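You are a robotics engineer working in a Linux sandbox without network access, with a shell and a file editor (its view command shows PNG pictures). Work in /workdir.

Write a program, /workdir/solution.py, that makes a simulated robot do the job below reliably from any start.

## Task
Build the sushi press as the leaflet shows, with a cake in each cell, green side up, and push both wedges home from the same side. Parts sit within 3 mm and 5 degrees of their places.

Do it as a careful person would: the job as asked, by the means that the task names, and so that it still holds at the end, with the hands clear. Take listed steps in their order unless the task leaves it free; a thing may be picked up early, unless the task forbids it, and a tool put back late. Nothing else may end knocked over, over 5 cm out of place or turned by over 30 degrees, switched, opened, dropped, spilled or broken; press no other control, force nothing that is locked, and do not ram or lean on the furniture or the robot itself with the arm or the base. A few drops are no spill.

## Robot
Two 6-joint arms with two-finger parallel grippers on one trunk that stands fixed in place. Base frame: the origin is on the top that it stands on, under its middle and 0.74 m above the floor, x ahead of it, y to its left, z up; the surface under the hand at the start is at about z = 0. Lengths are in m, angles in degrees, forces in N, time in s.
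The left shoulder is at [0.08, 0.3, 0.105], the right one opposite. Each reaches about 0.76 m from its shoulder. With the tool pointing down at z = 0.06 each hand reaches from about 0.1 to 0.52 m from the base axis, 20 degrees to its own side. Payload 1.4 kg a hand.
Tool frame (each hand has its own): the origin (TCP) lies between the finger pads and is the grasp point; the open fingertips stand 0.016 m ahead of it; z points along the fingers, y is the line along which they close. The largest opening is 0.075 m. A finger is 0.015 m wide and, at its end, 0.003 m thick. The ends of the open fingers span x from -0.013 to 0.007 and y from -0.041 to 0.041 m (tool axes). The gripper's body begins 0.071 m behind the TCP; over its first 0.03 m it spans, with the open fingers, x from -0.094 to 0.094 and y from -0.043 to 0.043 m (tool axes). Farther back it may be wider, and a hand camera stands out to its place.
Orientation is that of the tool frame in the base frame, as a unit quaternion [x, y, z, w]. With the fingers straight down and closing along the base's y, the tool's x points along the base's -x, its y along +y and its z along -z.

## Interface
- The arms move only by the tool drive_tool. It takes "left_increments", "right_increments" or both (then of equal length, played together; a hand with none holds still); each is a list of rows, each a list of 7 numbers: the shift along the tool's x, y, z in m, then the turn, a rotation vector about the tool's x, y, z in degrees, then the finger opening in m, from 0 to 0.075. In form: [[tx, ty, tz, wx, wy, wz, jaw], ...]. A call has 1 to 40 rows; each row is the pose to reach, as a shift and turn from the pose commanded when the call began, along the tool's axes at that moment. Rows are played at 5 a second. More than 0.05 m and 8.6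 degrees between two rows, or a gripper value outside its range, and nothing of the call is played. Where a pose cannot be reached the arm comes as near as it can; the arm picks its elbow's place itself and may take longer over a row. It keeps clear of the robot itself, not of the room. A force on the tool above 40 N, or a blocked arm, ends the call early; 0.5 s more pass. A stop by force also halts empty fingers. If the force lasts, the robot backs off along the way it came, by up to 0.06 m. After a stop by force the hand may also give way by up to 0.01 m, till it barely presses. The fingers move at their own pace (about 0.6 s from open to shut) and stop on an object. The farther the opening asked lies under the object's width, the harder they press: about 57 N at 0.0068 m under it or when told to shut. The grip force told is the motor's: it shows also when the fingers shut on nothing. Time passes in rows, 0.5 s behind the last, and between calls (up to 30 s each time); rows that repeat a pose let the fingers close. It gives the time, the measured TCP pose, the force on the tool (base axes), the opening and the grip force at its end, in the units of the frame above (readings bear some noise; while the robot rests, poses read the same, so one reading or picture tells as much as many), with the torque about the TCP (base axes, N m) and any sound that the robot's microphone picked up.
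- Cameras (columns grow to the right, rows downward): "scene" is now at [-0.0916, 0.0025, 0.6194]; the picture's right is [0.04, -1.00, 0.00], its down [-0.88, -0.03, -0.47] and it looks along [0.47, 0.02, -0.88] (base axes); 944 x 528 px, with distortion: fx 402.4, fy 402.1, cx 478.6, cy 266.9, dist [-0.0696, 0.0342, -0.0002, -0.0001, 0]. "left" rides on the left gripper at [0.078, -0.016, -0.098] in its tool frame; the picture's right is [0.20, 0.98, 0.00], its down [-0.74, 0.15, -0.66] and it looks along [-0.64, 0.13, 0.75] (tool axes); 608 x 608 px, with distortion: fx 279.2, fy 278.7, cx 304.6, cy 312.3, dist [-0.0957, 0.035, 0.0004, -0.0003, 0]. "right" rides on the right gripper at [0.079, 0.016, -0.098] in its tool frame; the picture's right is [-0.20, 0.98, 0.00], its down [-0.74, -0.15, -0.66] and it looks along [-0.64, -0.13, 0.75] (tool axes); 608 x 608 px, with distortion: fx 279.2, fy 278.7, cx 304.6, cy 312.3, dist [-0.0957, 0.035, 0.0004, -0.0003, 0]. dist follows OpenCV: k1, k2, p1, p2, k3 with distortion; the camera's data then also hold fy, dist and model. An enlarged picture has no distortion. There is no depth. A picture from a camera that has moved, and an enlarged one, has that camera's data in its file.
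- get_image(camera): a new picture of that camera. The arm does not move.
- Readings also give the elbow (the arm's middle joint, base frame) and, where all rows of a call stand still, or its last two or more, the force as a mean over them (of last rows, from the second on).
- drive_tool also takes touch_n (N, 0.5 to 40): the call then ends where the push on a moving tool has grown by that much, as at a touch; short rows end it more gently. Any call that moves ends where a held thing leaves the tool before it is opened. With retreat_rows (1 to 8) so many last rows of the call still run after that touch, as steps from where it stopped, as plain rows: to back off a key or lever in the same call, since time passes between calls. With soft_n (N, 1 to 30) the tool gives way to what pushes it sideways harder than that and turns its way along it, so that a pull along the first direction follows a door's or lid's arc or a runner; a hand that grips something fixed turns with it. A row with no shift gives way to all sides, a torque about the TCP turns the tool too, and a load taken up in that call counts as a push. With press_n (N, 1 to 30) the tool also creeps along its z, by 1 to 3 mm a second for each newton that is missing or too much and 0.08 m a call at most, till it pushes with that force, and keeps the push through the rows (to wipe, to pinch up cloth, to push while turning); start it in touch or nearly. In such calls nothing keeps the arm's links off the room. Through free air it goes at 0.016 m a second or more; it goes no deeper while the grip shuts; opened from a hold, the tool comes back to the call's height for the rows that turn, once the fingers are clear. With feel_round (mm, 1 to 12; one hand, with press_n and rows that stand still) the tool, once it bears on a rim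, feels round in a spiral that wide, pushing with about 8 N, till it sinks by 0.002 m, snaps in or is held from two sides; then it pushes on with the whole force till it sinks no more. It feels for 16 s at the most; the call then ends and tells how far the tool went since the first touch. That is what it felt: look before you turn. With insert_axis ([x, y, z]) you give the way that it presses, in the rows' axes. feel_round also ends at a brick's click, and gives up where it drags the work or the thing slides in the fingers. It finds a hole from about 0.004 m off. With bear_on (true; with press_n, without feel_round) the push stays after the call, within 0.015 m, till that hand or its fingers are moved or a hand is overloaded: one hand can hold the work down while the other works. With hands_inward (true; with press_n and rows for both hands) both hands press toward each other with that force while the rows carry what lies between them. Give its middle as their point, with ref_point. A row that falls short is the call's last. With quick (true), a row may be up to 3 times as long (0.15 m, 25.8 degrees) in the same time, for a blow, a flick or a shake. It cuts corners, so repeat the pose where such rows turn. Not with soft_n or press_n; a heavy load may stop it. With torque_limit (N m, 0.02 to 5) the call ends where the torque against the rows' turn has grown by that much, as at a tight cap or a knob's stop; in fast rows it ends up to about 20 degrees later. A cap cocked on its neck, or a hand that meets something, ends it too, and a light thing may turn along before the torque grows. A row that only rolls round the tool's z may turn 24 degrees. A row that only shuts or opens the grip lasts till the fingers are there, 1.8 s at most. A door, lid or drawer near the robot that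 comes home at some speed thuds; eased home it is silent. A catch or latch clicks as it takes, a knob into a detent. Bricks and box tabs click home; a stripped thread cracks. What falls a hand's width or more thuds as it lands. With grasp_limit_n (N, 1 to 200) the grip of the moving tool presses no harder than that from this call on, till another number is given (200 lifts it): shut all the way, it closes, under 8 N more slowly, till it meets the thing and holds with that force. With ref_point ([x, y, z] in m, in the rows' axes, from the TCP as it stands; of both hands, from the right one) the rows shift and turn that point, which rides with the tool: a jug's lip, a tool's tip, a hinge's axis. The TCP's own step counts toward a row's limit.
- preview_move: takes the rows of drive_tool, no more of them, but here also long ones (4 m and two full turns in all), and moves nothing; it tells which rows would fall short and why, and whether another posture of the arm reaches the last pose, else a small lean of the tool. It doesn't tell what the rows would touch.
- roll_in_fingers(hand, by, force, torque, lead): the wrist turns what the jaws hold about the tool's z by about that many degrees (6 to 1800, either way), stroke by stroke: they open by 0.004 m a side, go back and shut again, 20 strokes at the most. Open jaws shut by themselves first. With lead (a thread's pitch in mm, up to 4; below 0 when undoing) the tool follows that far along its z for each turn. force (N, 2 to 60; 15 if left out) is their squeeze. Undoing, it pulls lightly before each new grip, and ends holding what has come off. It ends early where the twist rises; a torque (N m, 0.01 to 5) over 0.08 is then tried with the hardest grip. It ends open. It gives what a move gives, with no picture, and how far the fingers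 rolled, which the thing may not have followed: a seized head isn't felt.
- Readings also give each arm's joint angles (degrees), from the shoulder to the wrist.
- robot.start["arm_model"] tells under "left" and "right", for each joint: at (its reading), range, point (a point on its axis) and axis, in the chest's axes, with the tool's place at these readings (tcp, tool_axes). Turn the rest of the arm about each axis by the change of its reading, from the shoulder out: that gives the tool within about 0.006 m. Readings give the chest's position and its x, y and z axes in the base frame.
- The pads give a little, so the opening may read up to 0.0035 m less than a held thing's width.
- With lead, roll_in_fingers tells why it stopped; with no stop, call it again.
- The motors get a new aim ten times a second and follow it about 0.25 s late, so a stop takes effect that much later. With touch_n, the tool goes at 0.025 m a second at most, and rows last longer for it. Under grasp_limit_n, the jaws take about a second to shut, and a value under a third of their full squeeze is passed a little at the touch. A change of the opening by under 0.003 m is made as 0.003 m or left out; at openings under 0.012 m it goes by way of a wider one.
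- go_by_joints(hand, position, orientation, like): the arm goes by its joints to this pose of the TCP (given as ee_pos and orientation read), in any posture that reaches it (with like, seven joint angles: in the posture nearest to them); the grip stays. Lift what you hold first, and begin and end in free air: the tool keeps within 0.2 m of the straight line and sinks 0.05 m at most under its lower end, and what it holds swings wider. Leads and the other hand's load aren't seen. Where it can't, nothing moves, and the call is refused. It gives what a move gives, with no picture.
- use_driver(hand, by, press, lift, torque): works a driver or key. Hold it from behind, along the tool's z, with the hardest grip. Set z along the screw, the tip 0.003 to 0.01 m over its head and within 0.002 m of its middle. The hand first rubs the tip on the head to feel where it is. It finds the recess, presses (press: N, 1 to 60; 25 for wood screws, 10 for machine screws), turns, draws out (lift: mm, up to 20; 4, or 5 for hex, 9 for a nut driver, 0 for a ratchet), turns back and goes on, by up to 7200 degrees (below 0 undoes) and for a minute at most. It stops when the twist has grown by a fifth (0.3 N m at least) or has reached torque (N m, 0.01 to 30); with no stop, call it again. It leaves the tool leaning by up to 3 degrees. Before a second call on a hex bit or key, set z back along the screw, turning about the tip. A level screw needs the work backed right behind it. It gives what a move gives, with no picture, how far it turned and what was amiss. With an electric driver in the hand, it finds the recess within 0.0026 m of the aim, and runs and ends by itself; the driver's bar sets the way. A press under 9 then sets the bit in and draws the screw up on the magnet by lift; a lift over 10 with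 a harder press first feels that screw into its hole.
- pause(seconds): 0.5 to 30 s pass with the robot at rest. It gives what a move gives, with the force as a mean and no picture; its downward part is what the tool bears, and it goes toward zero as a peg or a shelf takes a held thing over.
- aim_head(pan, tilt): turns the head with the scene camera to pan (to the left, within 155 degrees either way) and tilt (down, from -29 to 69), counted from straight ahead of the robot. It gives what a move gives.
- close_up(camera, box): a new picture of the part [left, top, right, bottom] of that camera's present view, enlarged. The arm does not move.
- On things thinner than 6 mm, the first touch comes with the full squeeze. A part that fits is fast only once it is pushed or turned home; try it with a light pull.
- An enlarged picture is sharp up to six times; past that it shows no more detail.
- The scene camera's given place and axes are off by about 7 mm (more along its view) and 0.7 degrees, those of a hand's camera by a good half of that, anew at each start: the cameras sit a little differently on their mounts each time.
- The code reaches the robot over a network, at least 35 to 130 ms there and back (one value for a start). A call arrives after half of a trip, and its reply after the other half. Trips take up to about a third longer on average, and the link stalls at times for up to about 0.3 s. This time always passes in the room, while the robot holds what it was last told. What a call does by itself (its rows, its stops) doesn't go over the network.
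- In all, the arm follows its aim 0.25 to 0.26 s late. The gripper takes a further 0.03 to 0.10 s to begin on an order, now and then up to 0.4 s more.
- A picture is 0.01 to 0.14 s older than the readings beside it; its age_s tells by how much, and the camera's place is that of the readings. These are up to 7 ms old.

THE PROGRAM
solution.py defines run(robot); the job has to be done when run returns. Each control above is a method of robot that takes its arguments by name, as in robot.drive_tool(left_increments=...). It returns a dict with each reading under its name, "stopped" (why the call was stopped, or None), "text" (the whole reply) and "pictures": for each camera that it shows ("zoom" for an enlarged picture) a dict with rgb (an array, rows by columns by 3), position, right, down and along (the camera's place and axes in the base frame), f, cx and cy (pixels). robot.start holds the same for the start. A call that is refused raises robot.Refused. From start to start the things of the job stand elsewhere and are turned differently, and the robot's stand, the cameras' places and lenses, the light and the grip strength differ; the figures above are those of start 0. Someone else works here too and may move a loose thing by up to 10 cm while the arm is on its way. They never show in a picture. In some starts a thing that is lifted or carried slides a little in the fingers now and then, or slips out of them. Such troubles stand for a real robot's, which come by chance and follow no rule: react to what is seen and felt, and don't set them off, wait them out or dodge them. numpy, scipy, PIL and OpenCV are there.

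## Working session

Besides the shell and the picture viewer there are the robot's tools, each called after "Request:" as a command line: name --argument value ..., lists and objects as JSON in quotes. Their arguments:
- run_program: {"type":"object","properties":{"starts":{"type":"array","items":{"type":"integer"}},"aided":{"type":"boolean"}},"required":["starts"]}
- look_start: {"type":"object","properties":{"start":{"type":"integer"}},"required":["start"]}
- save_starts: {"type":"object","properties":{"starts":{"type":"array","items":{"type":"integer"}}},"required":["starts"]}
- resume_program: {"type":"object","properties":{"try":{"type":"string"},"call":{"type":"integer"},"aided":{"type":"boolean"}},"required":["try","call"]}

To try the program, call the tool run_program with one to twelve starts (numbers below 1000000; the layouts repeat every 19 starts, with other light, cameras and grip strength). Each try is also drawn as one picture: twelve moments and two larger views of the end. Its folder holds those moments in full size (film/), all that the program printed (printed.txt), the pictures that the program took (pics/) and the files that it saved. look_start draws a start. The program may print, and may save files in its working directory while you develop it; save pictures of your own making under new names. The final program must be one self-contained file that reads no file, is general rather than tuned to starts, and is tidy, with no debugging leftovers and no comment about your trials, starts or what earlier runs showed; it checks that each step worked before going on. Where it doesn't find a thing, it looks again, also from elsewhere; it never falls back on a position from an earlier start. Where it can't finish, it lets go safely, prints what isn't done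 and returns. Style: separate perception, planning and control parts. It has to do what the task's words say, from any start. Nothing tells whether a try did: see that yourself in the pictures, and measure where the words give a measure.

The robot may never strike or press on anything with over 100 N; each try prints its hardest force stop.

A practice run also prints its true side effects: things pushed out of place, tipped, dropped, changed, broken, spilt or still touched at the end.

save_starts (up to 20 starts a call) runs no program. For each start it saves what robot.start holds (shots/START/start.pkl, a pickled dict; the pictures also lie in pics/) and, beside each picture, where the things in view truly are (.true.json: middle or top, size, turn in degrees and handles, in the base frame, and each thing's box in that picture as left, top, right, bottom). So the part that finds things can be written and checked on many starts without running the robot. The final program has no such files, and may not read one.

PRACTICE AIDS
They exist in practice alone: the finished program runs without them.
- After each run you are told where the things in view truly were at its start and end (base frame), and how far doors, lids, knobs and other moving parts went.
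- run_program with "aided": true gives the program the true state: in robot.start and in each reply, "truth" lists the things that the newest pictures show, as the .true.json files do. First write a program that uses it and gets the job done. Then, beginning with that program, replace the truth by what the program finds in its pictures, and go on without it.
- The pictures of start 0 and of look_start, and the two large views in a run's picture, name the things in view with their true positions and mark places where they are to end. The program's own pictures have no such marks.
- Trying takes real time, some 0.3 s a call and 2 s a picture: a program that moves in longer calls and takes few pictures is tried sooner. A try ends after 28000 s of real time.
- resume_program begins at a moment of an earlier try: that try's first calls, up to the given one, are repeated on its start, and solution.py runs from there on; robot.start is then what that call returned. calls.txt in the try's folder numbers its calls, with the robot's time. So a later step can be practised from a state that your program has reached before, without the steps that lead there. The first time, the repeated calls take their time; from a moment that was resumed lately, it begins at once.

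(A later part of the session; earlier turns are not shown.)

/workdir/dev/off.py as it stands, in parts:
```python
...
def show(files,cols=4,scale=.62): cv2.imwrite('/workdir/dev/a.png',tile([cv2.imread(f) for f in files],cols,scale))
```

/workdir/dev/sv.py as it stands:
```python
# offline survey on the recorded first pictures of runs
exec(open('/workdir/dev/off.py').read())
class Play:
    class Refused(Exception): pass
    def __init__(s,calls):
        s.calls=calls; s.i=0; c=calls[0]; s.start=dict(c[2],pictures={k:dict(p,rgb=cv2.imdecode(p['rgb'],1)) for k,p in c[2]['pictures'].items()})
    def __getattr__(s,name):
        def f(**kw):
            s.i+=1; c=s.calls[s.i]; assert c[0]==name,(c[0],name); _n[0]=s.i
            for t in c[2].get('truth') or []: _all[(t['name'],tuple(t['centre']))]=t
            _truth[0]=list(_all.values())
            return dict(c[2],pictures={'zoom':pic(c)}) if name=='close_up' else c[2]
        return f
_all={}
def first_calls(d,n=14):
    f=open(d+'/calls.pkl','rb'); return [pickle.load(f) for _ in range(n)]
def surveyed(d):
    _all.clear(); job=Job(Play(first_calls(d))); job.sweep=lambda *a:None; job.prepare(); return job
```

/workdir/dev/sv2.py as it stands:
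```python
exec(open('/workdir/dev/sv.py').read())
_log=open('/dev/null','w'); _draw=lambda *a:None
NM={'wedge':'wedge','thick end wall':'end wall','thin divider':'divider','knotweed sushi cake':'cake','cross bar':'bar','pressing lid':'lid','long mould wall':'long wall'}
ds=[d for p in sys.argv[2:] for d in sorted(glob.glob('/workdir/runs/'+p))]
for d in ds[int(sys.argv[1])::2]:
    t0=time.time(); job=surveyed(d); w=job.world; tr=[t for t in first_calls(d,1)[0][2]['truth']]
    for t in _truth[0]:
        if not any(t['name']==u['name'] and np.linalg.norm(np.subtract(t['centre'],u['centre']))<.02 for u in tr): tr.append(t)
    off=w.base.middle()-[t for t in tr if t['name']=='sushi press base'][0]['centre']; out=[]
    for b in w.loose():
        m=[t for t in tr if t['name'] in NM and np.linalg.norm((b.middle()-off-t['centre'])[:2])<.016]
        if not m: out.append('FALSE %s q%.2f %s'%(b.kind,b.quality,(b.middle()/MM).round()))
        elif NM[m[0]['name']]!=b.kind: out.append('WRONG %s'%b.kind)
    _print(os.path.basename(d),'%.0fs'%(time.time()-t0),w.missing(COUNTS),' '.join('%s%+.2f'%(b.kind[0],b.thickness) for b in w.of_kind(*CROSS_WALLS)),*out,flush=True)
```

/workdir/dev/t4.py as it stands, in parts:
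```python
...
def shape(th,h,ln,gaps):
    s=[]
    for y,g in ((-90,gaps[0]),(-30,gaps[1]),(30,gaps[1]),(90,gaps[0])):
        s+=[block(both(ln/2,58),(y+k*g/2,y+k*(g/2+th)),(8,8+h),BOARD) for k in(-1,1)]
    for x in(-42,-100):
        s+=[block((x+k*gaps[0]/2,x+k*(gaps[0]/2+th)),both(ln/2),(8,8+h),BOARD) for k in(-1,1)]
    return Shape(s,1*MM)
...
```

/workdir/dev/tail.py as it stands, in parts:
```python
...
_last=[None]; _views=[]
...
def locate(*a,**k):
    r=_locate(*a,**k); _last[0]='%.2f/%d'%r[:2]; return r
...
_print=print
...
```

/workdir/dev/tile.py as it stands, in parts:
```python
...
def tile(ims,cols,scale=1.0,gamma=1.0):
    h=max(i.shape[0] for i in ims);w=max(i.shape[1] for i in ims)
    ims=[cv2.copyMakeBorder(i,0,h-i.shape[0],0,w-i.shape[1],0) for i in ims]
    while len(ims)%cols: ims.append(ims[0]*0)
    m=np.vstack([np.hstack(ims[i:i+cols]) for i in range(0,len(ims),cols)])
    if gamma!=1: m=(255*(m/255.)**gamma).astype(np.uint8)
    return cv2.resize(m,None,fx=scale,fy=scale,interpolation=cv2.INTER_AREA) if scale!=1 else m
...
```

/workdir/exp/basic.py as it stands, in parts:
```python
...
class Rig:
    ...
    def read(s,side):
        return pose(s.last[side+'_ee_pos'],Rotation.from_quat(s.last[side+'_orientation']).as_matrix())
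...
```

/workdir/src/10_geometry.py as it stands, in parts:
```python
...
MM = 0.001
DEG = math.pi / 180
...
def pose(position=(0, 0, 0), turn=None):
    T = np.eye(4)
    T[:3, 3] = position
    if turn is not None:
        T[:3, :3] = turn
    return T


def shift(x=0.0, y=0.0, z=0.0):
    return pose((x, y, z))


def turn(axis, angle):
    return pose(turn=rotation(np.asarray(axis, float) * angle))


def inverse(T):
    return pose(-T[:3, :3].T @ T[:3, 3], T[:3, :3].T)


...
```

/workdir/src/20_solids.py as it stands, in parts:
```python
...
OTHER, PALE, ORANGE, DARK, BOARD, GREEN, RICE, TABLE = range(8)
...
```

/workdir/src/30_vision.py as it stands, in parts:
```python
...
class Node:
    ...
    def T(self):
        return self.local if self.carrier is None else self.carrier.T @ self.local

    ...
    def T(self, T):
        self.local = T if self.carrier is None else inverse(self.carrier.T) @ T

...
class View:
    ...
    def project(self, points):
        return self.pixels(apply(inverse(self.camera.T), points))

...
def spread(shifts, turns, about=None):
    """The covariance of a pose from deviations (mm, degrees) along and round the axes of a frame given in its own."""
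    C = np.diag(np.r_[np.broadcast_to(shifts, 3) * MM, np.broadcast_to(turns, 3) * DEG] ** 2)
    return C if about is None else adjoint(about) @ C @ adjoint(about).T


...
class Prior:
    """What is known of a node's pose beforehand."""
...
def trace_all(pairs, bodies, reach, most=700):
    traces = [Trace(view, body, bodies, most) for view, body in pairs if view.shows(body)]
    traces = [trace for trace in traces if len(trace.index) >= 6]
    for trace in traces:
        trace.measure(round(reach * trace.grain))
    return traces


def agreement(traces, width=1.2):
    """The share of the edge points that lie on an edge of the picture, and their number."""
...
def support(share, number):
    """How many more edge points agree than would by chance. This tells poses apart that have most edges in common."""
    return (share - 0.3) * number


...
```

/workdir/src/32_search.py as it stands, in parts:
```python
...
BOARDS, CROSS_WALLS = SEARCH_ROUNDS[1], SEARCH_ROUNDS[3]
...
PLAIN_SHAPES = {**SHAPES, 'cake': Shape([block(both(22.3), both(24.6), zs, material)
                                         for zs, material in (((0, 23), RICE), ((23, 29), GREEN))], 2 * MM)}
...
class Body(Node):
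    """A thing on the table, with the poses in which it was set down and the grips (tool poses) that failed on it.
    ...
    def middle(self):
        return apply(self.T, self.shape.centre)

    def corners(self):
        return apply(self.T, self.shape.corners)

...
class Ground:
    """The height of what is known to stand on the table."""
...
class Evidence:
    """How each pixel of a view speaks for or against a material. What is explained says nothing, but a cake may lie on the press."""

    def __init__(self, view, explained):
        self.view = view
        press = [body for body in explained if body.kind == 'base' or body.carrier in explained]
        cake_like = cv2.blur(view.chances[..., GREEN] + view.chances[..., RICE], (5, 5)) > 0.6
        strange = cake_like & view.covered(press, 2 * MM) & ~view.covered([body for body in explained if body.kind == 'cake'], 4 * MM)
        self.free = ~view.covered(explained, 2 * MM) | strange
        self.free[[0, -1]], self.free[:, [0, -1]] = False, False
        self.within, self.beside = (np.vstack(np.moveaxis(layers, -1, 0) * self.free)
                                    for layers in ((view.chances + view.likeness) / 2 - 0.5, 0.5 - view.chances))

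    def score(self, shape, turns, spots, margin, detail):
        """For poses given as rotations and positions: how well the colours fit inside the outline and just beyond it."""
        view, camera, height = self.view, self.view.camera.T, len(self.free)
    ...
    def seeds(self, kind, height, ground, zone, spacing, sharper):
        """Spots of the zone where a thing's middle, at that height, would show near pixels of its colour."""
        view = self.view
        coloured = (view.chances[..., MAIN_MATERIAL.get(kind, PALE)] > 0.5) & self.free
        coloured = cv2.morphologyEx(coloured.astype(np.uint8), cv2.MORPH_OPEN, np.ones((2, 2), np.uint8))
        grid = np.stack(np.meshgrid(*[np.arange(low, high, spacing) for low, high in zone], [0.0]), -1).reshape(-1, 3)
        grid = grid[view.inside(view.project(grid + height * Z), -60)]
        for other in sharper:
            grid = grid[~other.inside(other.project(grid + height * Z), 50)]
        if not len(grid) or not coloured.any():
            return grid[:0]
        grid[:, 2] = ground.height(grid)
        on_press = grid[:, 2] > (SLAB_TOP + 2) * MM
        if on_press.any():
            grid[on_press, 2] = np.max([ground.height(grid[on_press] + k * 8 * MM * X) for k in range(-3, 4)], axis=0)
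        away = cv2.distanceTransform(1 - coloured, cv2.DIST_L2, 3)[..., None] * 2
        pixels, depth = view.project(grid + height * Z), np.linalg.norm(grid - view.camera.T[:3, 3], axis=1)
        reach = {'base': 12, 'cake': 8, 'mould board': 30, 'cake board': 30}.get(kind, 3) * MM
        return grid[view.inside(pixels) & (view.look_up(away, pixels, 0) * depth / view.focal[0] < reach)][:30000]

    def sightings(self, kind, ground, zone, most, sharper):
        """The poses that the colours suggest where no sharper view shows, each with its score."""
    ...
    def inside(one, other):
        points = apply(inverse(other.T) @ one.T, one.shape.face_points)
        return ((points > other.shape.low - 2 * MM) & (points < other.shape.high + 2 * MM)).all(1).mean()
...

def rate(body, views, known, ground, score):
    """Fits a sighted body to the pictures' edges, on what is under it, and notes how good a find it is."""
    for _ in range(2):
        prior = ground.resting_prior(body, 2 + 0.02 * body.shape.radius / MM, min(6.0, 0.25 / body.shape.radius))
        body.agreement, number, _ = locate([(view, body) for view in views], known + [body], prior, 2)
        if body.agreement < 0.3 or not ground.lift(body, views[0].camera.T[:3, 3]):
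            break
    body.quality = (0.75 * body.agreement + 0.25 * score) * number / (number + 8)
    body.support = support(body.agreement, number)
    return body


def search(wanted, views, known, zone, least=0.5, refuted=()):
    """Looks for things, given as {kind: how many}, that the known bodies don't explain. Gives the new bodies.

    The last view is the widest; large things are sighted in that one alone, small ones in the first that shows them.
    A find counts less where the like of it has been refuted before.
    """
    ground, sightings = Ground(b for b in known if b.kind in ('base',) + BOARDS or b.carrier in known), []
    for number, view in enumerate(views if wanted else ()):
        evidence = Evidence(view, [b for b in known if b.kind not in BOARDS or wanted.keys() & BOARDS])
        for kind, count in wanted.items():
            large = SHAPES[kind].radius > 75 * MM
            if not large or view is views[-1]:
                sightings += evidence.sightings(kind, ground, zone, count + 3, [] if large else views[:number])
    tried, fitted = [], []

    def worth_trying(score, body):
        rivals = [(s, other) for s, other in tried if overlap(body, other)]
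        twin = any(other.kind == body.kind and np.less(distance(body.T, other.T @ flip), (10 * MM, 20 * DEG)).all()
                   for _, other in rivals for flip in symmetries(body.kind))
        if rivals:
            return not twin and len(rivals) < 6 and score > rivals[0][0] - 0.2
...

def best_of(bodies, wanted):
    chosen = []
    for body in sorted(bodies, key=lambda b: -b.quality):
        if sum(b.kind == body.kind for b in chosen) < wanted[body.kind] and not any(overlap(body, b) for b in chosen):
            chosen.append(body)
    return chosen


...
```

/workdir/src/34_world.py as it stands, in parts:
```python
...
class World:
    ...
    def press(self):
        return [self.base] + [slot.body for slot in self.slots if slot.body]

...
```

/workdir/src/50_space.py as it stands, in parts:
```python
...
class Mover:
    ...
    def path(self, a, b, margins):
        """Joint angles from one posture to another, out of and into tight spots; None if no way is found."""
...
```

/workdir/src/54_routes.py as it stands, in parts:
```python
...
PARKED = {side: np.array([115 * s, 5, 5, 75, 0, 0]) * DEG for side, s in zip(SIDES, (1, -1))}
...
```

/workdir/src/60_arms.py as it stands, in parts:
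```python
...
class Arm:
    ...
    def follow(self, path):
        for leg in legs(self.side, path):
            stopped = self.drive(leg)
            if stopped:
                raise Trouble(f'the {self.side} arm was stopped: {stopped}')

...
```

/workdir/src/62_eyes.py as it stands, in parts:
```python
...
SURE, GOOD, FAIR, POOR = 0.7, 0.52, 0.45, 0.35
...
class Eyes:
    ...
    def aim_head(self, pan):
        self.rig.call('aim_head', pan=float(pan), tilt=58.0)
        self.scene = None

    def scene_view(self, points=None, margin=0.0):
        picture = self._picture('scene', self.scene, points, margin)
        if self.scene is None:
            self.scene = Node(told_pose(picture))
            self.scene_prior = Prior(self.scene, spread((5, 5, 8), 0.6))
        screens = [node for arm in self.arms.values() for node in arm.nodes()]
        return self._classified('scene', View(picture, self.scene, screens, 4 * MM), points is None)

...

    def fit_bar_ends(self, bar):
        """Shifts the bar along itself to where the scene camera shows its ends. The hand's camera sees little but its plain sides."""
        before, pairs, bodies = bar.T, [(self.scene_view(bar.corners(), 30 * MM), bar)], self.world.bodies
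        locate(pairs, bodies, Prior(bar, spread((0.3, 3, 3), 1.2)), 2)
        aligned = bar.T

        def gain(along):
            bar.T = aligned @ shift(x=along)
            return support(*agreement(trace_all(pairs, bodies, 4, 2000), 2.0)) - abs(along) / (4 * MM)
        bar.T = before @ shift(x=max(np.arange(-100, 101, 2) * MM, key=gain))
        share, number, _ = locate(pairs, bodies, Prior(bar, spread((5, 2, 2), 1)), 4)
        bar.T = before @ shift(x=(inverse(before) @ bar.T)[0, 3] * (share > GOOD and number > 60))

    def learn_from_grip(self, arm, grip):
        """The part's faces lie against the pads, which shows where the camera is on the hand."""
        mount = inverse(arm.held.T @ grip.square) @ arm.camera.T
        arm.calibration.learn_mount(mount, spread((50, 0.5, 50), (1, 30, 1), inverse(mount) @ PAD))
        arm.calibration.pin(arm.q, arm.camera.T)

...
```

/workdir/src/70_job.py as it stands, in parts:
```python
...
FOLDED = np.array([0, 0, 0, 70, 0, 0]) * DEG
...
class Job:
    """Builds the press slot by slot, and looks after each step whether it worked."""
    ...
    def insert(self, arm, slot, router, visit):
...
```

```bash
cd /workdir && grep -A17 "survey" runs/037_start13/dev.txt | head -19 | cut -c15-130; cat > dev/sv3.py <<'E'
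exec(open('/workdir/dev/sv.py').read())
_log=open('/dev/null','w'); _draw=lambda *a:None
ims=[]
for r in ('037_start17','036_start2','037_start13'):
    c=first_calls('/workdir/runs/'+r); cs=[x for x in c if x[0]=='close_up']
    ims.append(pic(cs[0])['rgb'][:,:,::-1])
cv2.imwrite('/workdir/dev/a.png',tile(ims,2,0.75))
E
python3 dev/sv3.py
```

```text
  survey: missing {'cake': 1, 'wedge': 1} cam [-0.2  4.3 14.9  0.9  0.2 -0.2]
      base        q0.62 [ 378.  -250.9   70.2] tilt 0 err [  3.  -10.9   0.2] yaw -90/-90 tilt 0/0
      mould board q0.73 [389.8  46.5   4. ] tilt 0 
      cake board  q0.63 [ 367.7 -554.     4. ] tilt 0 err [  2.7 -12.    0. ] yaw 90/-90 tilt 0/0
      leaflet     q0.00 [ 618.9 -236.5  133.5] tilt 0 
      long wall   q0.69 [290.   41.7  30.6] tilt 0 err [  3.  -10.3   0.6] yaw 93/-87 tilt 0/0
      long wall   q0.69 [347.9  44.4  30.2] tilt 0 err [  2.9 -10.6   0.2] yaw 93/-87 tilt 0/0
      cake        q0.66 [ 489.7 -330.5   14.7] tilt 0 err [  3.7 -11.5  -0.3] yaw -117/-117 tilt 0/0
      cake        q0.64 [ 269.6 -251.9   14.8] tilt 0 err [  3.6 -10.9  -0.2] yaw 94/-87 tilt 0/0
      lid         q0.60 [ 349.3 -531.1   27. ] tilt 0 err [  3.3 -12.1   0. ] yaw 100/101 tilt 0/0
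      bar         q0.51 [ 405.1 -702.6   11.5] tilt 6 err [25.1 -8.6 -1.5] yaw 17/16 tilt 6/6
      end wall    q0.87 [156.2 127.3  19. ] tilt 0 err [  3.2 -10.7   0. ] yaw 31/31 tilt 0/0
      end wall    q0.79 [ 212.2 -182.8   19.2] tilt 0 err [  3.2 -10.8   0.2] yaw 102/-77 tilt 0/0
      divider     q0.75 [449.9  19.6  26.3] tilt 1 err [  2.9 -10.4  -0.7] yaw 3/3 tilt 1/0
      divider     q0.72 [447.   79.5  26.1] tilt 0 err [  3.  -10.5  -0.9] yaw 3/3 tilt 0/0
      wedge       q0.71 [ 486.3 -182.4    9.9] tilt 2 err [  2.3 -10.4  -0.1] yaw 33/33 tilt 2/0
    check False 0.73/836 [0. 0. 0. 0. 0. 0.]
    press right True 0.82/814 cam moved [ 8.2 18.3  1.8  1.3  0.4  1.3] mount [0.5 1.2 0.2] sd [2.9 2.9 2.9]
```

View /workdir/dev/a.png

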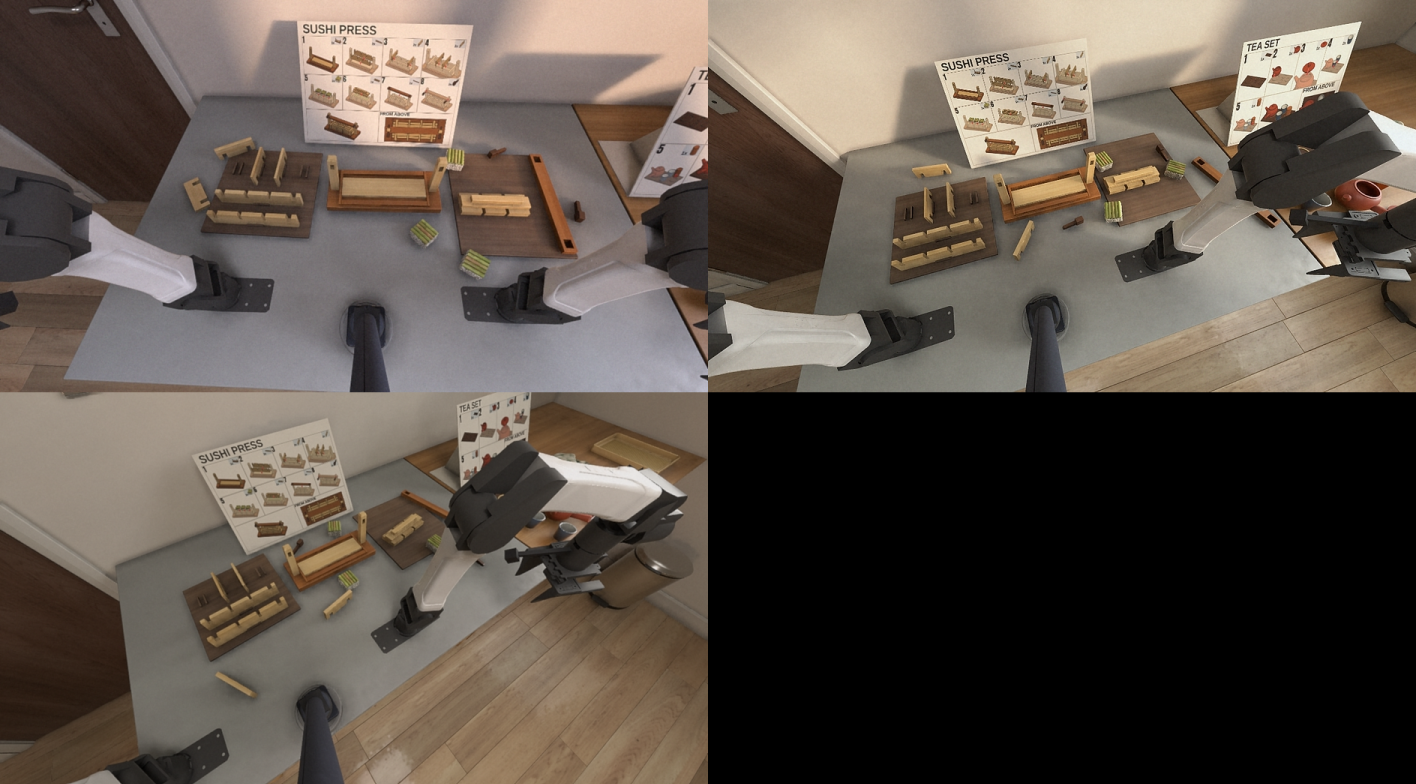

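```bash
cd /workdir && grep -n "board\|RACKS" src/24_shapes.py | cut -c1-200; cat > dev/sv3.py <<'E'
exec(open('/workdir/dev/sv.py').read())
_log=open('/dev/null','w'); _draw=lambda *a:None
_rate=rate; KINDS=sys.argv[1].split(',')
def rate(body,views,known,ground,score):
    T0=body.middle(); y0=math.atan2(body.T[1,0],body.T[0,0])/DEG; r=_rate(body,views,known,ground,score)
    if body.kind in KINDS: _print('  %s s%.2f from %s %.0f -> a%.2f q%.2f %s'%(body.kind,score,(T0/MM).round(),y0,body.agreement,body.quality,(body.middle()/MM).round()),'%.0f'%(math.atan2(body.T[1,0],body.T[0,0])/DEG),_last[0])
    return r
for r in sys.argv[2:]:
    _print(r); surveyed('/workdir/runs/'+r)
E
python3 dev/sv3.py "cake board" 037_start17 036_start2 034_start1 > /tmp/a0 2>&1 & python3 dev/sv3.py "long wall" 037_start13 > /tmp/a1 2>&1; wait; cat /tmp/a0 /tmp/a1 | cut -c1-130
```

```text
80:          'mould board': Shape([block(both(130), both(130), (0, BOARD_TOP), BOARD)], 5 * MM),
81:          'cake board': Shape([block(both(130), both(150), (0, BOARD_TOP), BOARD)], 5 * MM),
83:RACKS = Shape([block(both(21, 58), both(3, y + s * (6.5 if abs(y) < 60 else 8.5)), (0, 16)) for y in (-90, -30, 30, 90) for s in (-1, 1)]
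95:COUNTS = {'base': 1, 'mould board': 1, 'cake board': 1, 'long wall': 2, 'lid': 1, 'bar': 1, 'cake': 3,
037_start17
  cake board s0.61 from [319. 254.   4.] 176 -> a0.50 q0.52 [323. 272.   4.] 178 0.50/712
  cake board s0.53 from [319. 252.   4.] 87 -> a0.44 q0.46 [301. 252.   4.] 88 0.44/661
  cake board s0.42 from [ 145. -387.    4.] 15 -> a0.06 q0.15 [ 143. -387.    4.] 14 0.06/610
  cake board s0.41 from [ 123. -351.    4.] 95 -> a0.24 q0.28 [ 107. -353.    4.] 90 0.24/571
  cake board s0.34 from [ 128. -366.    4.] 174 -> a0.21 q0.24 [ 127. -373.    4.] 179 0.21/682
  cake board s0.31 from [ 254. -341.    4.] 65 -> a0.07 q0.13 [ 256. -339.    4.] 65 0.07/572
036_start2
  cake board s0.64 from [307. 222.   4.] -1 -> a0.53 q0.55 [304. 237.   4.] 1 0.53/784
  cake board s0.54 from [317. 213.   4.] 90 -> a0.57 q0.56 [325. 217.   4.] 90 0.57/798
  cake board s0.44 from [ 129. -392.    4.] 97 -> a0.22 q0.27 [ 116. -375.    4.] 91 0.22/744
  cake board s0.50 from [ 136. -385.    4.] 2 -> a0.18 q0.26 [ 135. -393.    4.] 1 0.18/720
  cake board s0.48 from [ 431. -364.    4.] 161 -> a0.08 q0.18 [ 436. -375.    4.] 159 0.08/822
  cake board s0.44 from [ 131. -389.    4.] 98 -> a0.13 q0.21 [ 118. -380.    4.] 95 0.13/728
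  cake board s0.40 from [ 146. -394.    4.] 80 -> a0.08 q0.16 [ 145. -390.    4.] 79 0.08/733
034_start1
  cake board s0.54 from [314. 297.   4.] 178 -> a0.48 q0.49 [318. 284.   4.] 178 0.48/603
  cake board s0.52 from [ 426. -349.    4.] 129 -> a0.06 q0.17 [ 428. -335.    4.] 129 0.06/743
  cake board s0.48 from [ 374. -309.    4.] 176 -> a0.11 q0.20 [ 368. -305.    4.] 175 0.11/771
  cake board s0.52 from [ 419. -354.    4.] 130 -> a0.06 q0.18 [ 415. -345.    4.] 129 0.06/744
  cake board s0.48 from [ 374. -309.    4.] 176 -> a0.11 q0.20 [ 368. -305.    4.] 175 0.11/771
  cake board s0.41 from [ 300. -309.    4.] 81 -> a0.29 q0.32 [ 311. -295.    4.] 87 0.29/633
  cake board s0.35 from [ 248. -314.    4.] 51 -> a0.03 q0.11 [ 248. -318.    4.] 51 0.03/453
037_start13
  long wall s0.63 from [112. 100. 103.] 35 -> a0.49 q0.52 [120. 107. 103.] 127 0.49/554
  long wall s0.63 from [120. 107. 103.] 127 -> a0.40 q0.45 [121. 106. 103.] 125 0.40/674
  long wall s0.53 from [362.  37.  13.] -89 -> a0.29 q0.35 [358.  45.  13.] -87 0.29/1368
  long wall s0.53 from [141. 120. 103.] -145 -> a0.44 q0.46 [142. 120. 103.] 118 0.44/652
  long wall s0.53 from [142. 120. 103.] 118 -> a0.54 q0.53 [146. 121. 103.] 124 0.54/936
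  long wall s0.53 from [362.  26.  13.] -90 -> a0.27 q0.33 [359.  33.  13.] -87 0.27/1350
  long wall s0.52 from [301.  34.  13.] -90 -> a0.25 q0.32 [298.  42.  13.] -87 0.25/1455
  long wall s0.50 from [366.  51.  13.] 96 -> a0.34 q0.38 [361.  45.  13.] 91 0.34/1344
  long wall s0.48 from [351.  18.  30.] 88 -> a0.37 q0.40 [348.  23.  30.] 93 0.37/1638
  long wall s0.48 from [348.  23.  30.] 93 -> a0.48 q0.48 [348.  23.  30.] 93 0.48/1368
  long wall s0.47 from [349.  45.  30.] 95 -> a0.75 q0.68 [347.  46.  30.] 93 0.75/1641
  long wall s0.47 from [347.  46.  30.] 93 -> a0.57 q0.54 [347.  46.  30.] 93 0.57/1365
  long wall s0.47 from [292.  16.  30.] 91 -> a0.36 q0.39 [290.  20.  30.] 93 0.36/1635
  long wall s0.47 from [290.  20.  30.] 93 -> a0.47 q0.46 [290.  20.  30.] 93 0.47/1356
  long wall s0.45 from [297.  89.  13.] -94 -> a0.20 q0.26 [299.  92.  10.] -91 0.20/1479
  long wall s0.42 from [335.   9. 111.] 7 -> a0.22 q0.27 [338.  10. 111.] 101 0.22/1215
  long wall s0.42 from [364.  18.  30.] -179 -> a0.26 q0.30 [364.  17.  30.] -177 0.26/1199
  long wall s0.41 from [146. 123.  22.] 31 -> a0.39 q0.39 [139. 119.  22.] 31 0.39/1058
  long wall s0.41 from [139. 119.  22.] 31 -> a0.43 q0.42 [139. 119.  22.] 31 0.43/900
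  long wall s0.40 from [333.   7. 111.] -174 -> a0.20 q0.25 [336.   9. 111.] 82 0.20/1338
  long wall s0.39 from [360.  71.  30.] 8 -> a0.22 q0.26 [359.  73.  30.] 4 0.22/1221
  long wall s0.36 from [202. 158.  22.] 31 -> a0.43 q0.41 [199. 155.  22.] 31 0.43/1007
  long wall s0.36 from [199. 155.  22.] 31 -> a0.39 q0.38 [198. 155.  22.] 31 0.39/1133
  long wall s0.32 from [480.  85.  30.] 6 -> a0.40 q0.37 [482.  84.  31.] 5 0.40/1127
  long wall s0.32 from [482.  84.  31.] 5 -> a0.39 q0.37 [475.  83.  31.] 4 0.39/1325
```

```bash
cd /workdir && sed -n '/^class View/,/^class Trace/p' src/30_vision.py | sed -n '1,200p' | grep -n -A42 "def table_colour" | cut -d- -f2- ; sed -n '1,/^class View/p' src/30_vision.py | head -50; cat > dev/sv4.py <<'E'
exec(open('/workdir/dev/sv.py').read())
_log=open('/dev/null','w'); _draw=lambda *a:None
ims=[]
for r in ('037_start17','036_start2','034_start1'):
    job=Job(Play(first_calls('/workdir/runs/'+r)))
    for a in job.arms.values(): a.follow([a.q, FOLDED, PARKED[a.side]])
    job.eyes.aim_head(0); v=job.eyes.scene_view()
    ims.append((np.dstack([v.chances[...,BOARD]]*2+[v.likeness[...,BOARD]])*255).astype(np.uint8))
cv2.imwrite('/workdir/dev/a.png',tile(ims,2,0.6))
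E
python3 dev/sv4.py
```

```text
14:    def table_colour(self):
        """The colour of the table: the least warm of the larger areas in front of the robot. None if too little shows."""
        rows, columns = np.indices(self.coarse.shape[:2])
        spots = self.on_level(2 * np.stack([columns, rows], -1), 0.0)
        near = (np.abs(spots[..., 0] - 0.27) < 0.2) & (np.abs(spots[..., 1]) < 0.4) & ~self.covered([], 10 * MM)
        colours = self.coarse[near & (self.coarse[..., 1] > 50)]
        if len(colours) < 2000:
            return None
        warmth = np.log(colours[:, 0] / np.maximum(colours[:, 2], 1))
        return np.median(colours[warmth < np.percentile(warmth, 10) + 0.12], axis=0)

    def classify(self, white):
        self.chances = material_chances(self.coarse, white)
        self.likeness = self.chances @ LIKENESS.T
        self.green = (np.log((self.coarse + 4) / (white + 4)) @ (-1, 1.5, -0.5) > 0.12) & (self.coarse[..., 0] < 245)

    def look_up(self, layers, pixels, which):
        columns = np.clip((pixels[..., 0] * 0.5 + 0.5).astype(int), 0, layers.shape[1] - 1)
        rows = np.clip((pixels[..., 1] * 0.5 + 0.5).astype(int), 0, layers.shape[0] - 1)
        return layers[rows, columns, which]

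    def covered(self, bodies, margin):
        """The coarse pixels that the robot or these bodies cover."""
        mask, back = np.zeros(self.coarse.shape[:2], np.uint8), inverse(self.camera.T)
        for node, grow in [(b, margin) for b in bodies] + [(s, margin + self.slack) for s in self.screens]:
            for solid in node.shape.solids:
                local = apply(back @ node.T, solid.corners)
                if local[:, 2].max() > NEAREST:
                    local = cut_at_camera(local)
                    outline = cv2.convexHull(np.clip(self.pixels(local) / 2, -2e4, 2e4).round().astype(np.int32))
                    cv2.fillConvexPoly(mask, outline, 1)
                    cv2.polylines(mask, [outline], True, 1, int(np.clip(grow * self.focal[0] / local[:, 2].mean(), 1, 100)))
        return mask > 0

    def pixels(self, local):
        return local[..., :2] / np.maximum(local[..., 2:], 1e-3) * self.focal + self.middle

    def project(self, points):
        return self.pixels(apply(inverse(self.camera.T), points))

    def inside(self, pixels, border=3):
        return ((pixels > border) & (pixels < self.size - 1 - border)).all(-1)


# ======================================================================================
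# Perception: pictures, and fitting shapes to their edges
# ======================================================================================
class Node:
    """Something whose pose is estimated: a camera, or a body with a shape. It may ride on another node."""

    def __init__(self, local, shape=None, carrier=None):
        self.local, self.shape, self.carrier = local, shape, carrier

    @property
    def T(self):
        return self.local if self.carrier is None else self.carrier.T @ self.local

    @T.setter
    def T(self, T):
        self.local = T if self.carrier is None else inverse(self.carrier.T) @ T

    def ride_on(self, carrier):
        T = self.T
        self.carrier = carrier
        self.T = T


def told_pose(picture):
    u, _, vt = np.linalg.svd(np.column_stack([picture['right'], picture['down'], picture['along']]))
    return pose(picture['position'], u @ vt)


# Colour of each material against the table's: mean, deviation and correlations of log(R/G), log(G/B) and log(G).
# Pale wood looks warmer in the shade of other wood.
COLOURS = ((PALE, 1.0, (0.16, 0.30, 0.05), (0.027, 0.038, 0.27), (0.84, -0.65, -0.49)),
           (PALE, 0.3, (0.26, 0.44, -0.4), (0.04, 0.07, 0.35), (0.8, -0.55, -0.55)),
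           (ORANGE, 1.0, (0.40, 0.44, -0.53), (0.05, 0.08, 0.27), (0.87, -0.22, -0.2)),
           (DARK, 1.0, (0.29, 0.22, -0.9), (0.062, 0.087, 0.33), (0.91, -0.61, -0.63)),
           (BOARD, 1.0, (0.18, 0.14, -0.61), (0.028, 0.039, 0.24), (0.82, -0.53, -0.53)),
           (GREEN, 1.0, (0.0, 0.49, 0.02), (0.046, 0.1, 0.18), (-0.23, -0.29, -0.37)),
           (GREEN, 0.2, (0.05, 0.68, -0.6), (0.05, 0.13, 0.35), (0.0, -0.3, -0.4)),
           (RICE, 1.0, (0.045, 0.067, -0.1), (0.037, 0.051, 0.3), (0.91, -0.65, -0.71)),
           (TABLE, 1.0, (0.0, 0.0, -0.05), (0.018, 0.02, 0.17), (0.67, -0.45, -0.4)))
MISTAKEN_FOR = {OTHER: dict.fromkeys(range(8), 1.0), PALE: {RICE: 0.3}, ORANGE: {DARK: 0.7, BOARD: 0.4},
                DARK: {ORANGE: 0.6, BOARD: 0.6, OTHER: 0.4}, BOARD: {DARK: 0.6, RICE: 0.4}, GREEN: {PALE: 0.4},
                RICE: {TABLE: 0.9, OTHER: 0.5}, TABLE: {RICE: 0.9}}
LIKENESS = np.array([[1.0 if a == b else MISTAKEN_FOR[a].get(b, 0.0) for b in range(8)] for a in range(8)], np.float32)
# How little the colour of a polished material says in a camera that may face the window.
GLOSS = np.array([{DARK: 0.55, ORANGE: 0.25}.get(material, 0.0) for material in range(8)])


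def material_chances(rgb, white):
    """For each pixel, the chance of each material. An overexposed red or green may be brighter than it reads."""
```

View /workdir/dev/a.png

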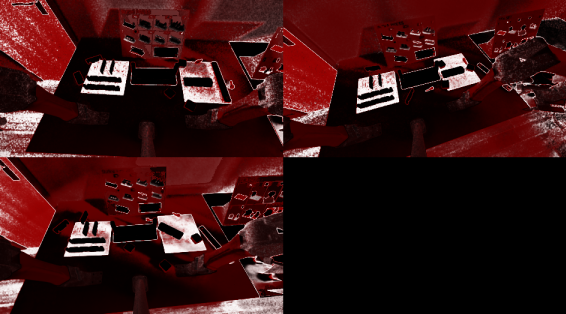

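```bash
cd /workdir && python3 - <<'E'
import sys; sys.path.insert(0,'dev'); from ed import *
sub('src/32_search.py',"'mould board': 30, 'cake board': 30}","'mould board': 70, 'cake board': 70}",
'''def search(wanted,''','''def end_shift(body, views, bodies, reach):
    """The shift along a long thing that brings its ends to where they show. Its long edges would agree anywhere."""
    start, pairs, gains = body.T, [(view, body) for view in views], {}
    for along in np.arange(-reach, reach + MM, 2 * MM):
        body.T = start @ shift(x=along)
        gains[along] = support(*agreement(trace_all(pairs, bodies, 4, 2000), 2.0)) - abs(along) / (4 * MM)
    body.T = start
    return shift(x=max(gains, key=gains.get))


def search(wanted,''',
'''        rate(body, views, known, ground, score)
        if body.kind == 'cake' and''','''        rate(body, views, known, ground, score)
        if body.kind in ('long wall', 'lid', 'bar') and 0.33 < body.agreement < 0.7 and abs(body.T[2, 0]) < 0.5:
            slid = Body(body.kind, body.T @ end_shift(body, sharpest(views, body), known + [body], 50 * MM))
            body = max(body, rate(slid, views, known, ground, score), key=lambda b: b.support)
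        if body.kind == 'cake' and''',
'''def best_of(''','''def sharpest(views, body):
    """The first of the views that shows all of a body, as a list."""
    return [next((view for view in views if view.inside(view.project(body.corners())).all()), views[-1])]


def best_of(''')
s=open('src/62_eyes.py').read()
a=s.index('    def fit_bar_ends'); b=s.index('    def learn_from_grip')
s=s[:a]+'''    def fit_bar_ends(self, bar):
        """Shifts the bar along itself to where the scene camera shows its ends. The hand's camera sees little but its sides."""
        before, view, bodies = bar.T, self.scene_view(bar.corners(), 30 * MM), self.world.bodies
        locate([(view, bar)], bodies, Prior(bar, spread((0.3, 3, 3), 1.2)), 2)
        bar.T = before @ end_shift(bar, [view], bodies, 100 * MM)
        share, number, _ = locate([(view, bar)], bodies, Prior(bar, spread((5, 2, 2), 1)), 4)
        bar.T = before @ shift(x=(inverse(before) @ bar.T)[0, 3] * (share > GOOD and number > 60))

'''+s[b:]
open('src/62_eyes.py','w').write(s)
sub('src/32_search.py',"        rate(body, views, known, ground, score)\n        if body.kind in ('long","        rate(body, views, known, ground, score)\n        if body.kind in ('long")
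E
(python3 dev/sv2.py 0 '03[4-7]*' > /tmp/a0 2>&1 & python3 dev/sv2.py 1 '03[4-7]*' > /tmp/a1 2>&1; wait); cat /tmp/a0 /tmp/a1 | sed 's/ [ed][+-]0\.[0-9]*//g' | cut -c1-200
```

```text
034_start1 44s {'cake board': 1}
034_start3 61s {'wedge': 1}
035_start0 40s {}
035_start7 39s {}
036_start0 43s {}
036_start10 50s {'cake': 1}
037_start11 47s {}
037_start13 47s {'cake': 1, 'wedge': 1}
037_start15 64s {'lid': 1}
037_start17 60s {'cake board': 1, 'lid': 1, 'wedge': 1}
037_start9 24s {}
034_start2 43s {'cake board': 1, 'bar': 1}
034_start4 49s {}
035_start10 53s {'cake': 2}
035_start8 44s {}
036_start1 47s {}
036_start2 49s {'cake board': 1, 'bar': 1, 'cake': 1}
037_start12 55s {}
037_start14 40s {}
037_start16 49s {'wedge': 1}
037_start18 40s {}
```

```bash
cd /workdir && cat > dev/sv4.py <<'E'
exec(open('/workdir/dev/sv.py').read())
_log=open('/dev/null','w'); _draw=lambda *a:None
_s=search
def search(wanted,views,known,zone,least=.5,refuted=()):
    if list(wanted)==['cake board']:
        t=[t for t in tr if t['name']=='sushi cake board'][0]; bs=[t for t in tr if t['name']=='sushi press base'][0]
        off=known[0].middle()-bs['centre']; ev=Evidence(views[-1],known); _print(t['size'],t['centre'],[v for k,v in t.items() if 'turn' in k])
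        yaw=[v for k,v in t.items() if 'turn' in k][0]*DEG
        for y in (yaw,yaw+math.pi/2):
            T=pose((np.array(t['centre'])+off)*(1,1,0))@turn(Z,y)
            _print('score',ev.score(PLAIN_SHAPES['cake board'],T[:3,:3],T[None,:3,3],9*MM,64),ev.score(PLAIN_SHAPES['cake board'],T[:3,:3],T[None,:3,3],5*MM,150))
            b=rate(Body('cake board',T),views,known,Ground([known[0]]),.5); _print(b.agreement,b.quality)
        _print([(round(s,2),(T[:2,3]/MM).round()) for s,k,T in ev.sightings('cake board',Ground([known[0]]),zone,4,[])])
        raise StopIteration
    return _s(wanted,views,known,zone,least,refuted)
for r in ('037_start17','036_start2','034_start1'):
    tr=first_calls('/workdir/runs/'+r,1)[0][2]['truth']
    try: surveyed('/workdir/runs/'+r)
    except StopIteration: pass
E
python3 dev/sv4.py 2>&1 | tail -24
```

```text
[0.26, 0.3, 0.008] [0.315, -0.342, 0.004] []
Traceback (most recent call last):
  File "/workdir/dev/sv4.py", line 18, in <module>
    try: surveyed('/workdir/runs/'+r)
         ~~~~~~~~^^^^^^^^^^^^^^^^^^^^
  File "<string>", line 18, in surveyed
  File "/workdir/src/70_job.py", line 73, in prepare
    self.sweep(self.eyes.survey(wide))
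               ~~~~~~~~~~~~~~~~^^^^^^
  File "/workdir/dev/tail.py", line 58, in g
    r=f(s,*a,**k)
  File "/workdir/src/62_eyes.py", line 151, in survey
    self._search(kinds, views, 0.4 if kinds == BOARDS else 0.47)
    ~~~~~~~~~~~~^^^^^^^^^^^^^^^^^^^^^^^^^^^^^^^^^^^^^^^^^^^^^^^^
  File "/workdir/src/62_eyes.py", line 165, in _search
    found = search(wanted, views, world.bodies, world.zone() + ((0, 0), (0.03, -0.03)), least, world.refuted)[:total]
            ~~~~~~^^^^^^^^^^^^^^^^^^^^^^^^^^^^^^^^^^^^^^^^^^^^^^^^^^^^^^^^^^^^^^^^^^^^^^^^^^^^^^^^^^^^^^^^^^^
  File "/workdir/dev/sv4.py", line 8, in search
    yaw=[v for k,v in t.items() if 'turn' in k][0]*DEG
        ~~~~~~~~~~~~~~~~~~~~~~~~~~~~~~~~~~~~~~~^^^
IndexError: list index out of range
```

```bash
cd /workdir && sed -i "s/if 'turn' in k/if 'yaw' in k/g" dev/sv4.py && python3 dev/sv4.py 2>&1 | tail -24 | cut -c1-200
```

```text
[0.26, 0.3, 0.008] [0.315, -0.342, 0.004] [-90.0]
score [0.3] [0.2]
0.4385374525230473 0.44728883672354547
score [0.] [0.1]
0.3061514257517327 0.3494742422222952
[(0.42, array([ 145., -387.])), (0.39, array([ 124., -352.])), (0.34, array([ 137., -404.])), (0.31, array([ 227., -344.]))]
[0.26, 0.3, 0.008] [0.319, -0.376, 0.004] [-90.0]
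score [0.4] [0.4]
0.580620446463267 0.5528914789711333
score [0.1] [0.1]
0.15914292397192764 0.24021554564031955
[(0.45, array([ 128., -385.])), (0.5, array([ 136., -385.])), (0.48, array([ 431., -364.])), (0.42, array([ 139., -388.]))]
[0.26, 0.3, 0.008] [0.315, -0.292, 0.004] [-90.0]
score [0.5] [0.6]
0.5922573349526945 0.5623249107021285
score [0.] [0.1]
0.2691528981709774 0.32271401110596976
[(0.48, array([ 374., -309.])), (0.52, array([ 419., -354.])), (0.41, array([ 300., -309.])), (0.35, array([ 248., -314.]))]
```

```bash
cd /workdir && python3 - <<'E'
import sys; sys.path.insert(0,'dev'); from ed import *
sub('src/32_search.py','''    """How each pixel of a view speaks for or against a material. What is explained says nothing, but a cake may lie on the press."""

    def __init__(self, view, explained):
''','''    """How each pixel of a view speaks for or against a material.

    What is explained says nothing, but a cake may lie on the press. Of the boards, the parts that may lie on them say nothing.
    """

    def __init__(self, view, explained, of_boards):
''','''        self.free[[0, -1]]''','''        if of_boards:
            self.free &= view.chances[..., [PALE, ORANGE, GREEN]].sum(-1) < 0.5
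        self.free[[0, -1]]''',
'''        evidence = Evidence(view, [b for b in known if b.kind not in BOARDS or wanted.keys() & BOARDS])
''','''        evidence = Evidence(view, [b for b in known if b.kind not in BOARDS or of_boards], of_boards)
''','''    for number, view in enumerate(views if wanted else ()):
''','''    of_boards = bool(wanted.keys() & BOARDS)
    for number, view in enumerate(views):
''','evidence.sightings(kind, ground, zone, count + 3,','evidence.sightings(kind, ground, zone, count + 3 + 3 * of_boards,',
"min(6.0, 0.25 / body.shape.radius))","np.clip(0.25 / body.shape.radius, 2.2, 6.0))")
E
sed -i 's/Evidence(views\[-1\],known)/Evidence(views[-1],known,True)/' dev/sv4.py; python3 dev/sv4.py 2>&1 | tail -24 | cut -c1-200;(python3 dev/sv2.py 0 '03[4-7]*' > /tmp/a0 2>&1 & python3 dev/sv2.py 1 '03[4-7]*' > /tmp/a1 2>&1; wait); cat /tmp/a0 /tmp/a1 | sed 's/ [ed][+-]0\.[0-9]*//g' | grep -v "{}$" | cut -c1-200
```

```text
[0.26, 0.3, 0.008] [0.315, -0.342, 0.004] [-90.0]
score [0.4] [0.3]
0.43659793310253486 0.44587932532850694
score [0.1] [0.2]
0.26723872976604435 0.32105353072185044
[(0.34, array([ 216., -341.])), (0.43, array([ 144., -387.])), (0.28, array([ 274., -349.])), (0.38, array([ 148., -361.]))]
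034_start3 59s {'wedge': 1}
036_start10 44s {'cake': 1}
037_start13 46s {'cake': 1, 'wedge': 1}
037_start15 62s {'lid': 1}
037_start17 61s {'cake board': 1, 'lid': 1, 'wedge': 1}
034_start2 44s {'bar': 1}
035_start10 48s {'cake': 1}
036_start2 41s {'bar': 1}
037_start16 47s {'wedge': 1}
```

```bash
cd /workdir && cat > dev/sv5.py <<'E'
exec(open('/workdir/dev/sv.py').read())
_log=open('/dev/null','w'); _draw=lambda *a:None
ims=[]
pal=np.zeros((8,3)); 
for m,c in ((PALE,(120,220,250)),(ORANGE,(0,100,255)),(DARK,(130,0,130)),(BOARD,(40,70,110)),(GREEN,(0,200,0)),(RICE,(255,255,255)),(TABLE,(128,128,128)),(OTHER,(0,0,0))): pal[m]=c
for r in sys.argv[1:]:
    job=Job(Play(first_calls('/workdir/runs/'+r)))
    for a in job.arms.values(): a.follow([a.q, FOLDED, PARKED[a.side]])
    job.eyes.aim_head(0); v=job.eyes.scene_view(); _print(job.eyes.whites)
    h,w=v.chances.shape[:2]; sl=np.s_[h//4:3*h//4,w//4:7*w//8]
    ims+= [cv2.resize(np.ascontiguousarray(x[sl]).astype(np.uint8),None,fx=2,fy=2) for x in (v.coarse[...,::-1],v.chances@pal)]
cv2.imwrite('/workdir/dev/a.png',tile(ims,2,1))
E
python3 dev/sv5.py 037_start17 037_start15; sed -n '/^def material_chances/,/^class View/p' src/30_vision.py | head -24
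```

```text
{'scene': [array([116.3, 110.9, 112.5], dtype=float32)]}
{'scene': [array([125.4, 119.5, 108.7], dtype=float32)]}
def material_chances(rgb, white):
    """For each pixel, the chance of each material. An overexposed red or green may be brighter than it reads."""
    logs = np.log((rgb + 4) / (white + 4)).astype(np.float32)
    features = logs @ np.array([[1, 0, 0], [-1, 1, 1], [0, -1, 0]], np.float32)
    clipped = (rgb > (242, 242, 999)) & (rgb[..., 2:] < 228)
    density = np.zeros(rgb.shape[:2] + (8,), np.float32)
    density[..., OTHER] = 2.0
    for material, weight, mean, deviation, (a, b, c) in COLOURS:
        covariance = np.outer(deviation, deviation) * [[1, a, b], [a, 1, c], [b, c, 1]] + np.diag([0.01, 0.01, 0.1]) ** 2
        root = np.linalg.inv(np.linalg.cholesky(covariance))
        errors = features - np.float32(mean)
        errors[clipped] = np.maximum(errors[clipped], -0.8 * np.broadcast_to(np.float32(deviation), errors.shape)[clipped])
        density[..., material] += weight * np.linalg.det(root) * (1 + ((errors @ root.T.astype(np.float32)) ** 2).sum(-1) / 4) ** -3.5
    return density / density.sum(-1, keepdims=True)


NEAREST = 0.02


def cut_at_camera(corners):
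    """Corners for the part of a convex solid that lies well in front of the camera."""
    front, back = corners[corners[:, 2] > NEAREST, None], corners[corners[:, 2] <= NEAREST]
    cuts = back + (front - back) * (NEAREST - back[:, 2:]) / (front[..., 2:] - back[:, 2:])
    return np.vstack([front[:, 0], cuts.reshape(-1, 3)])
```

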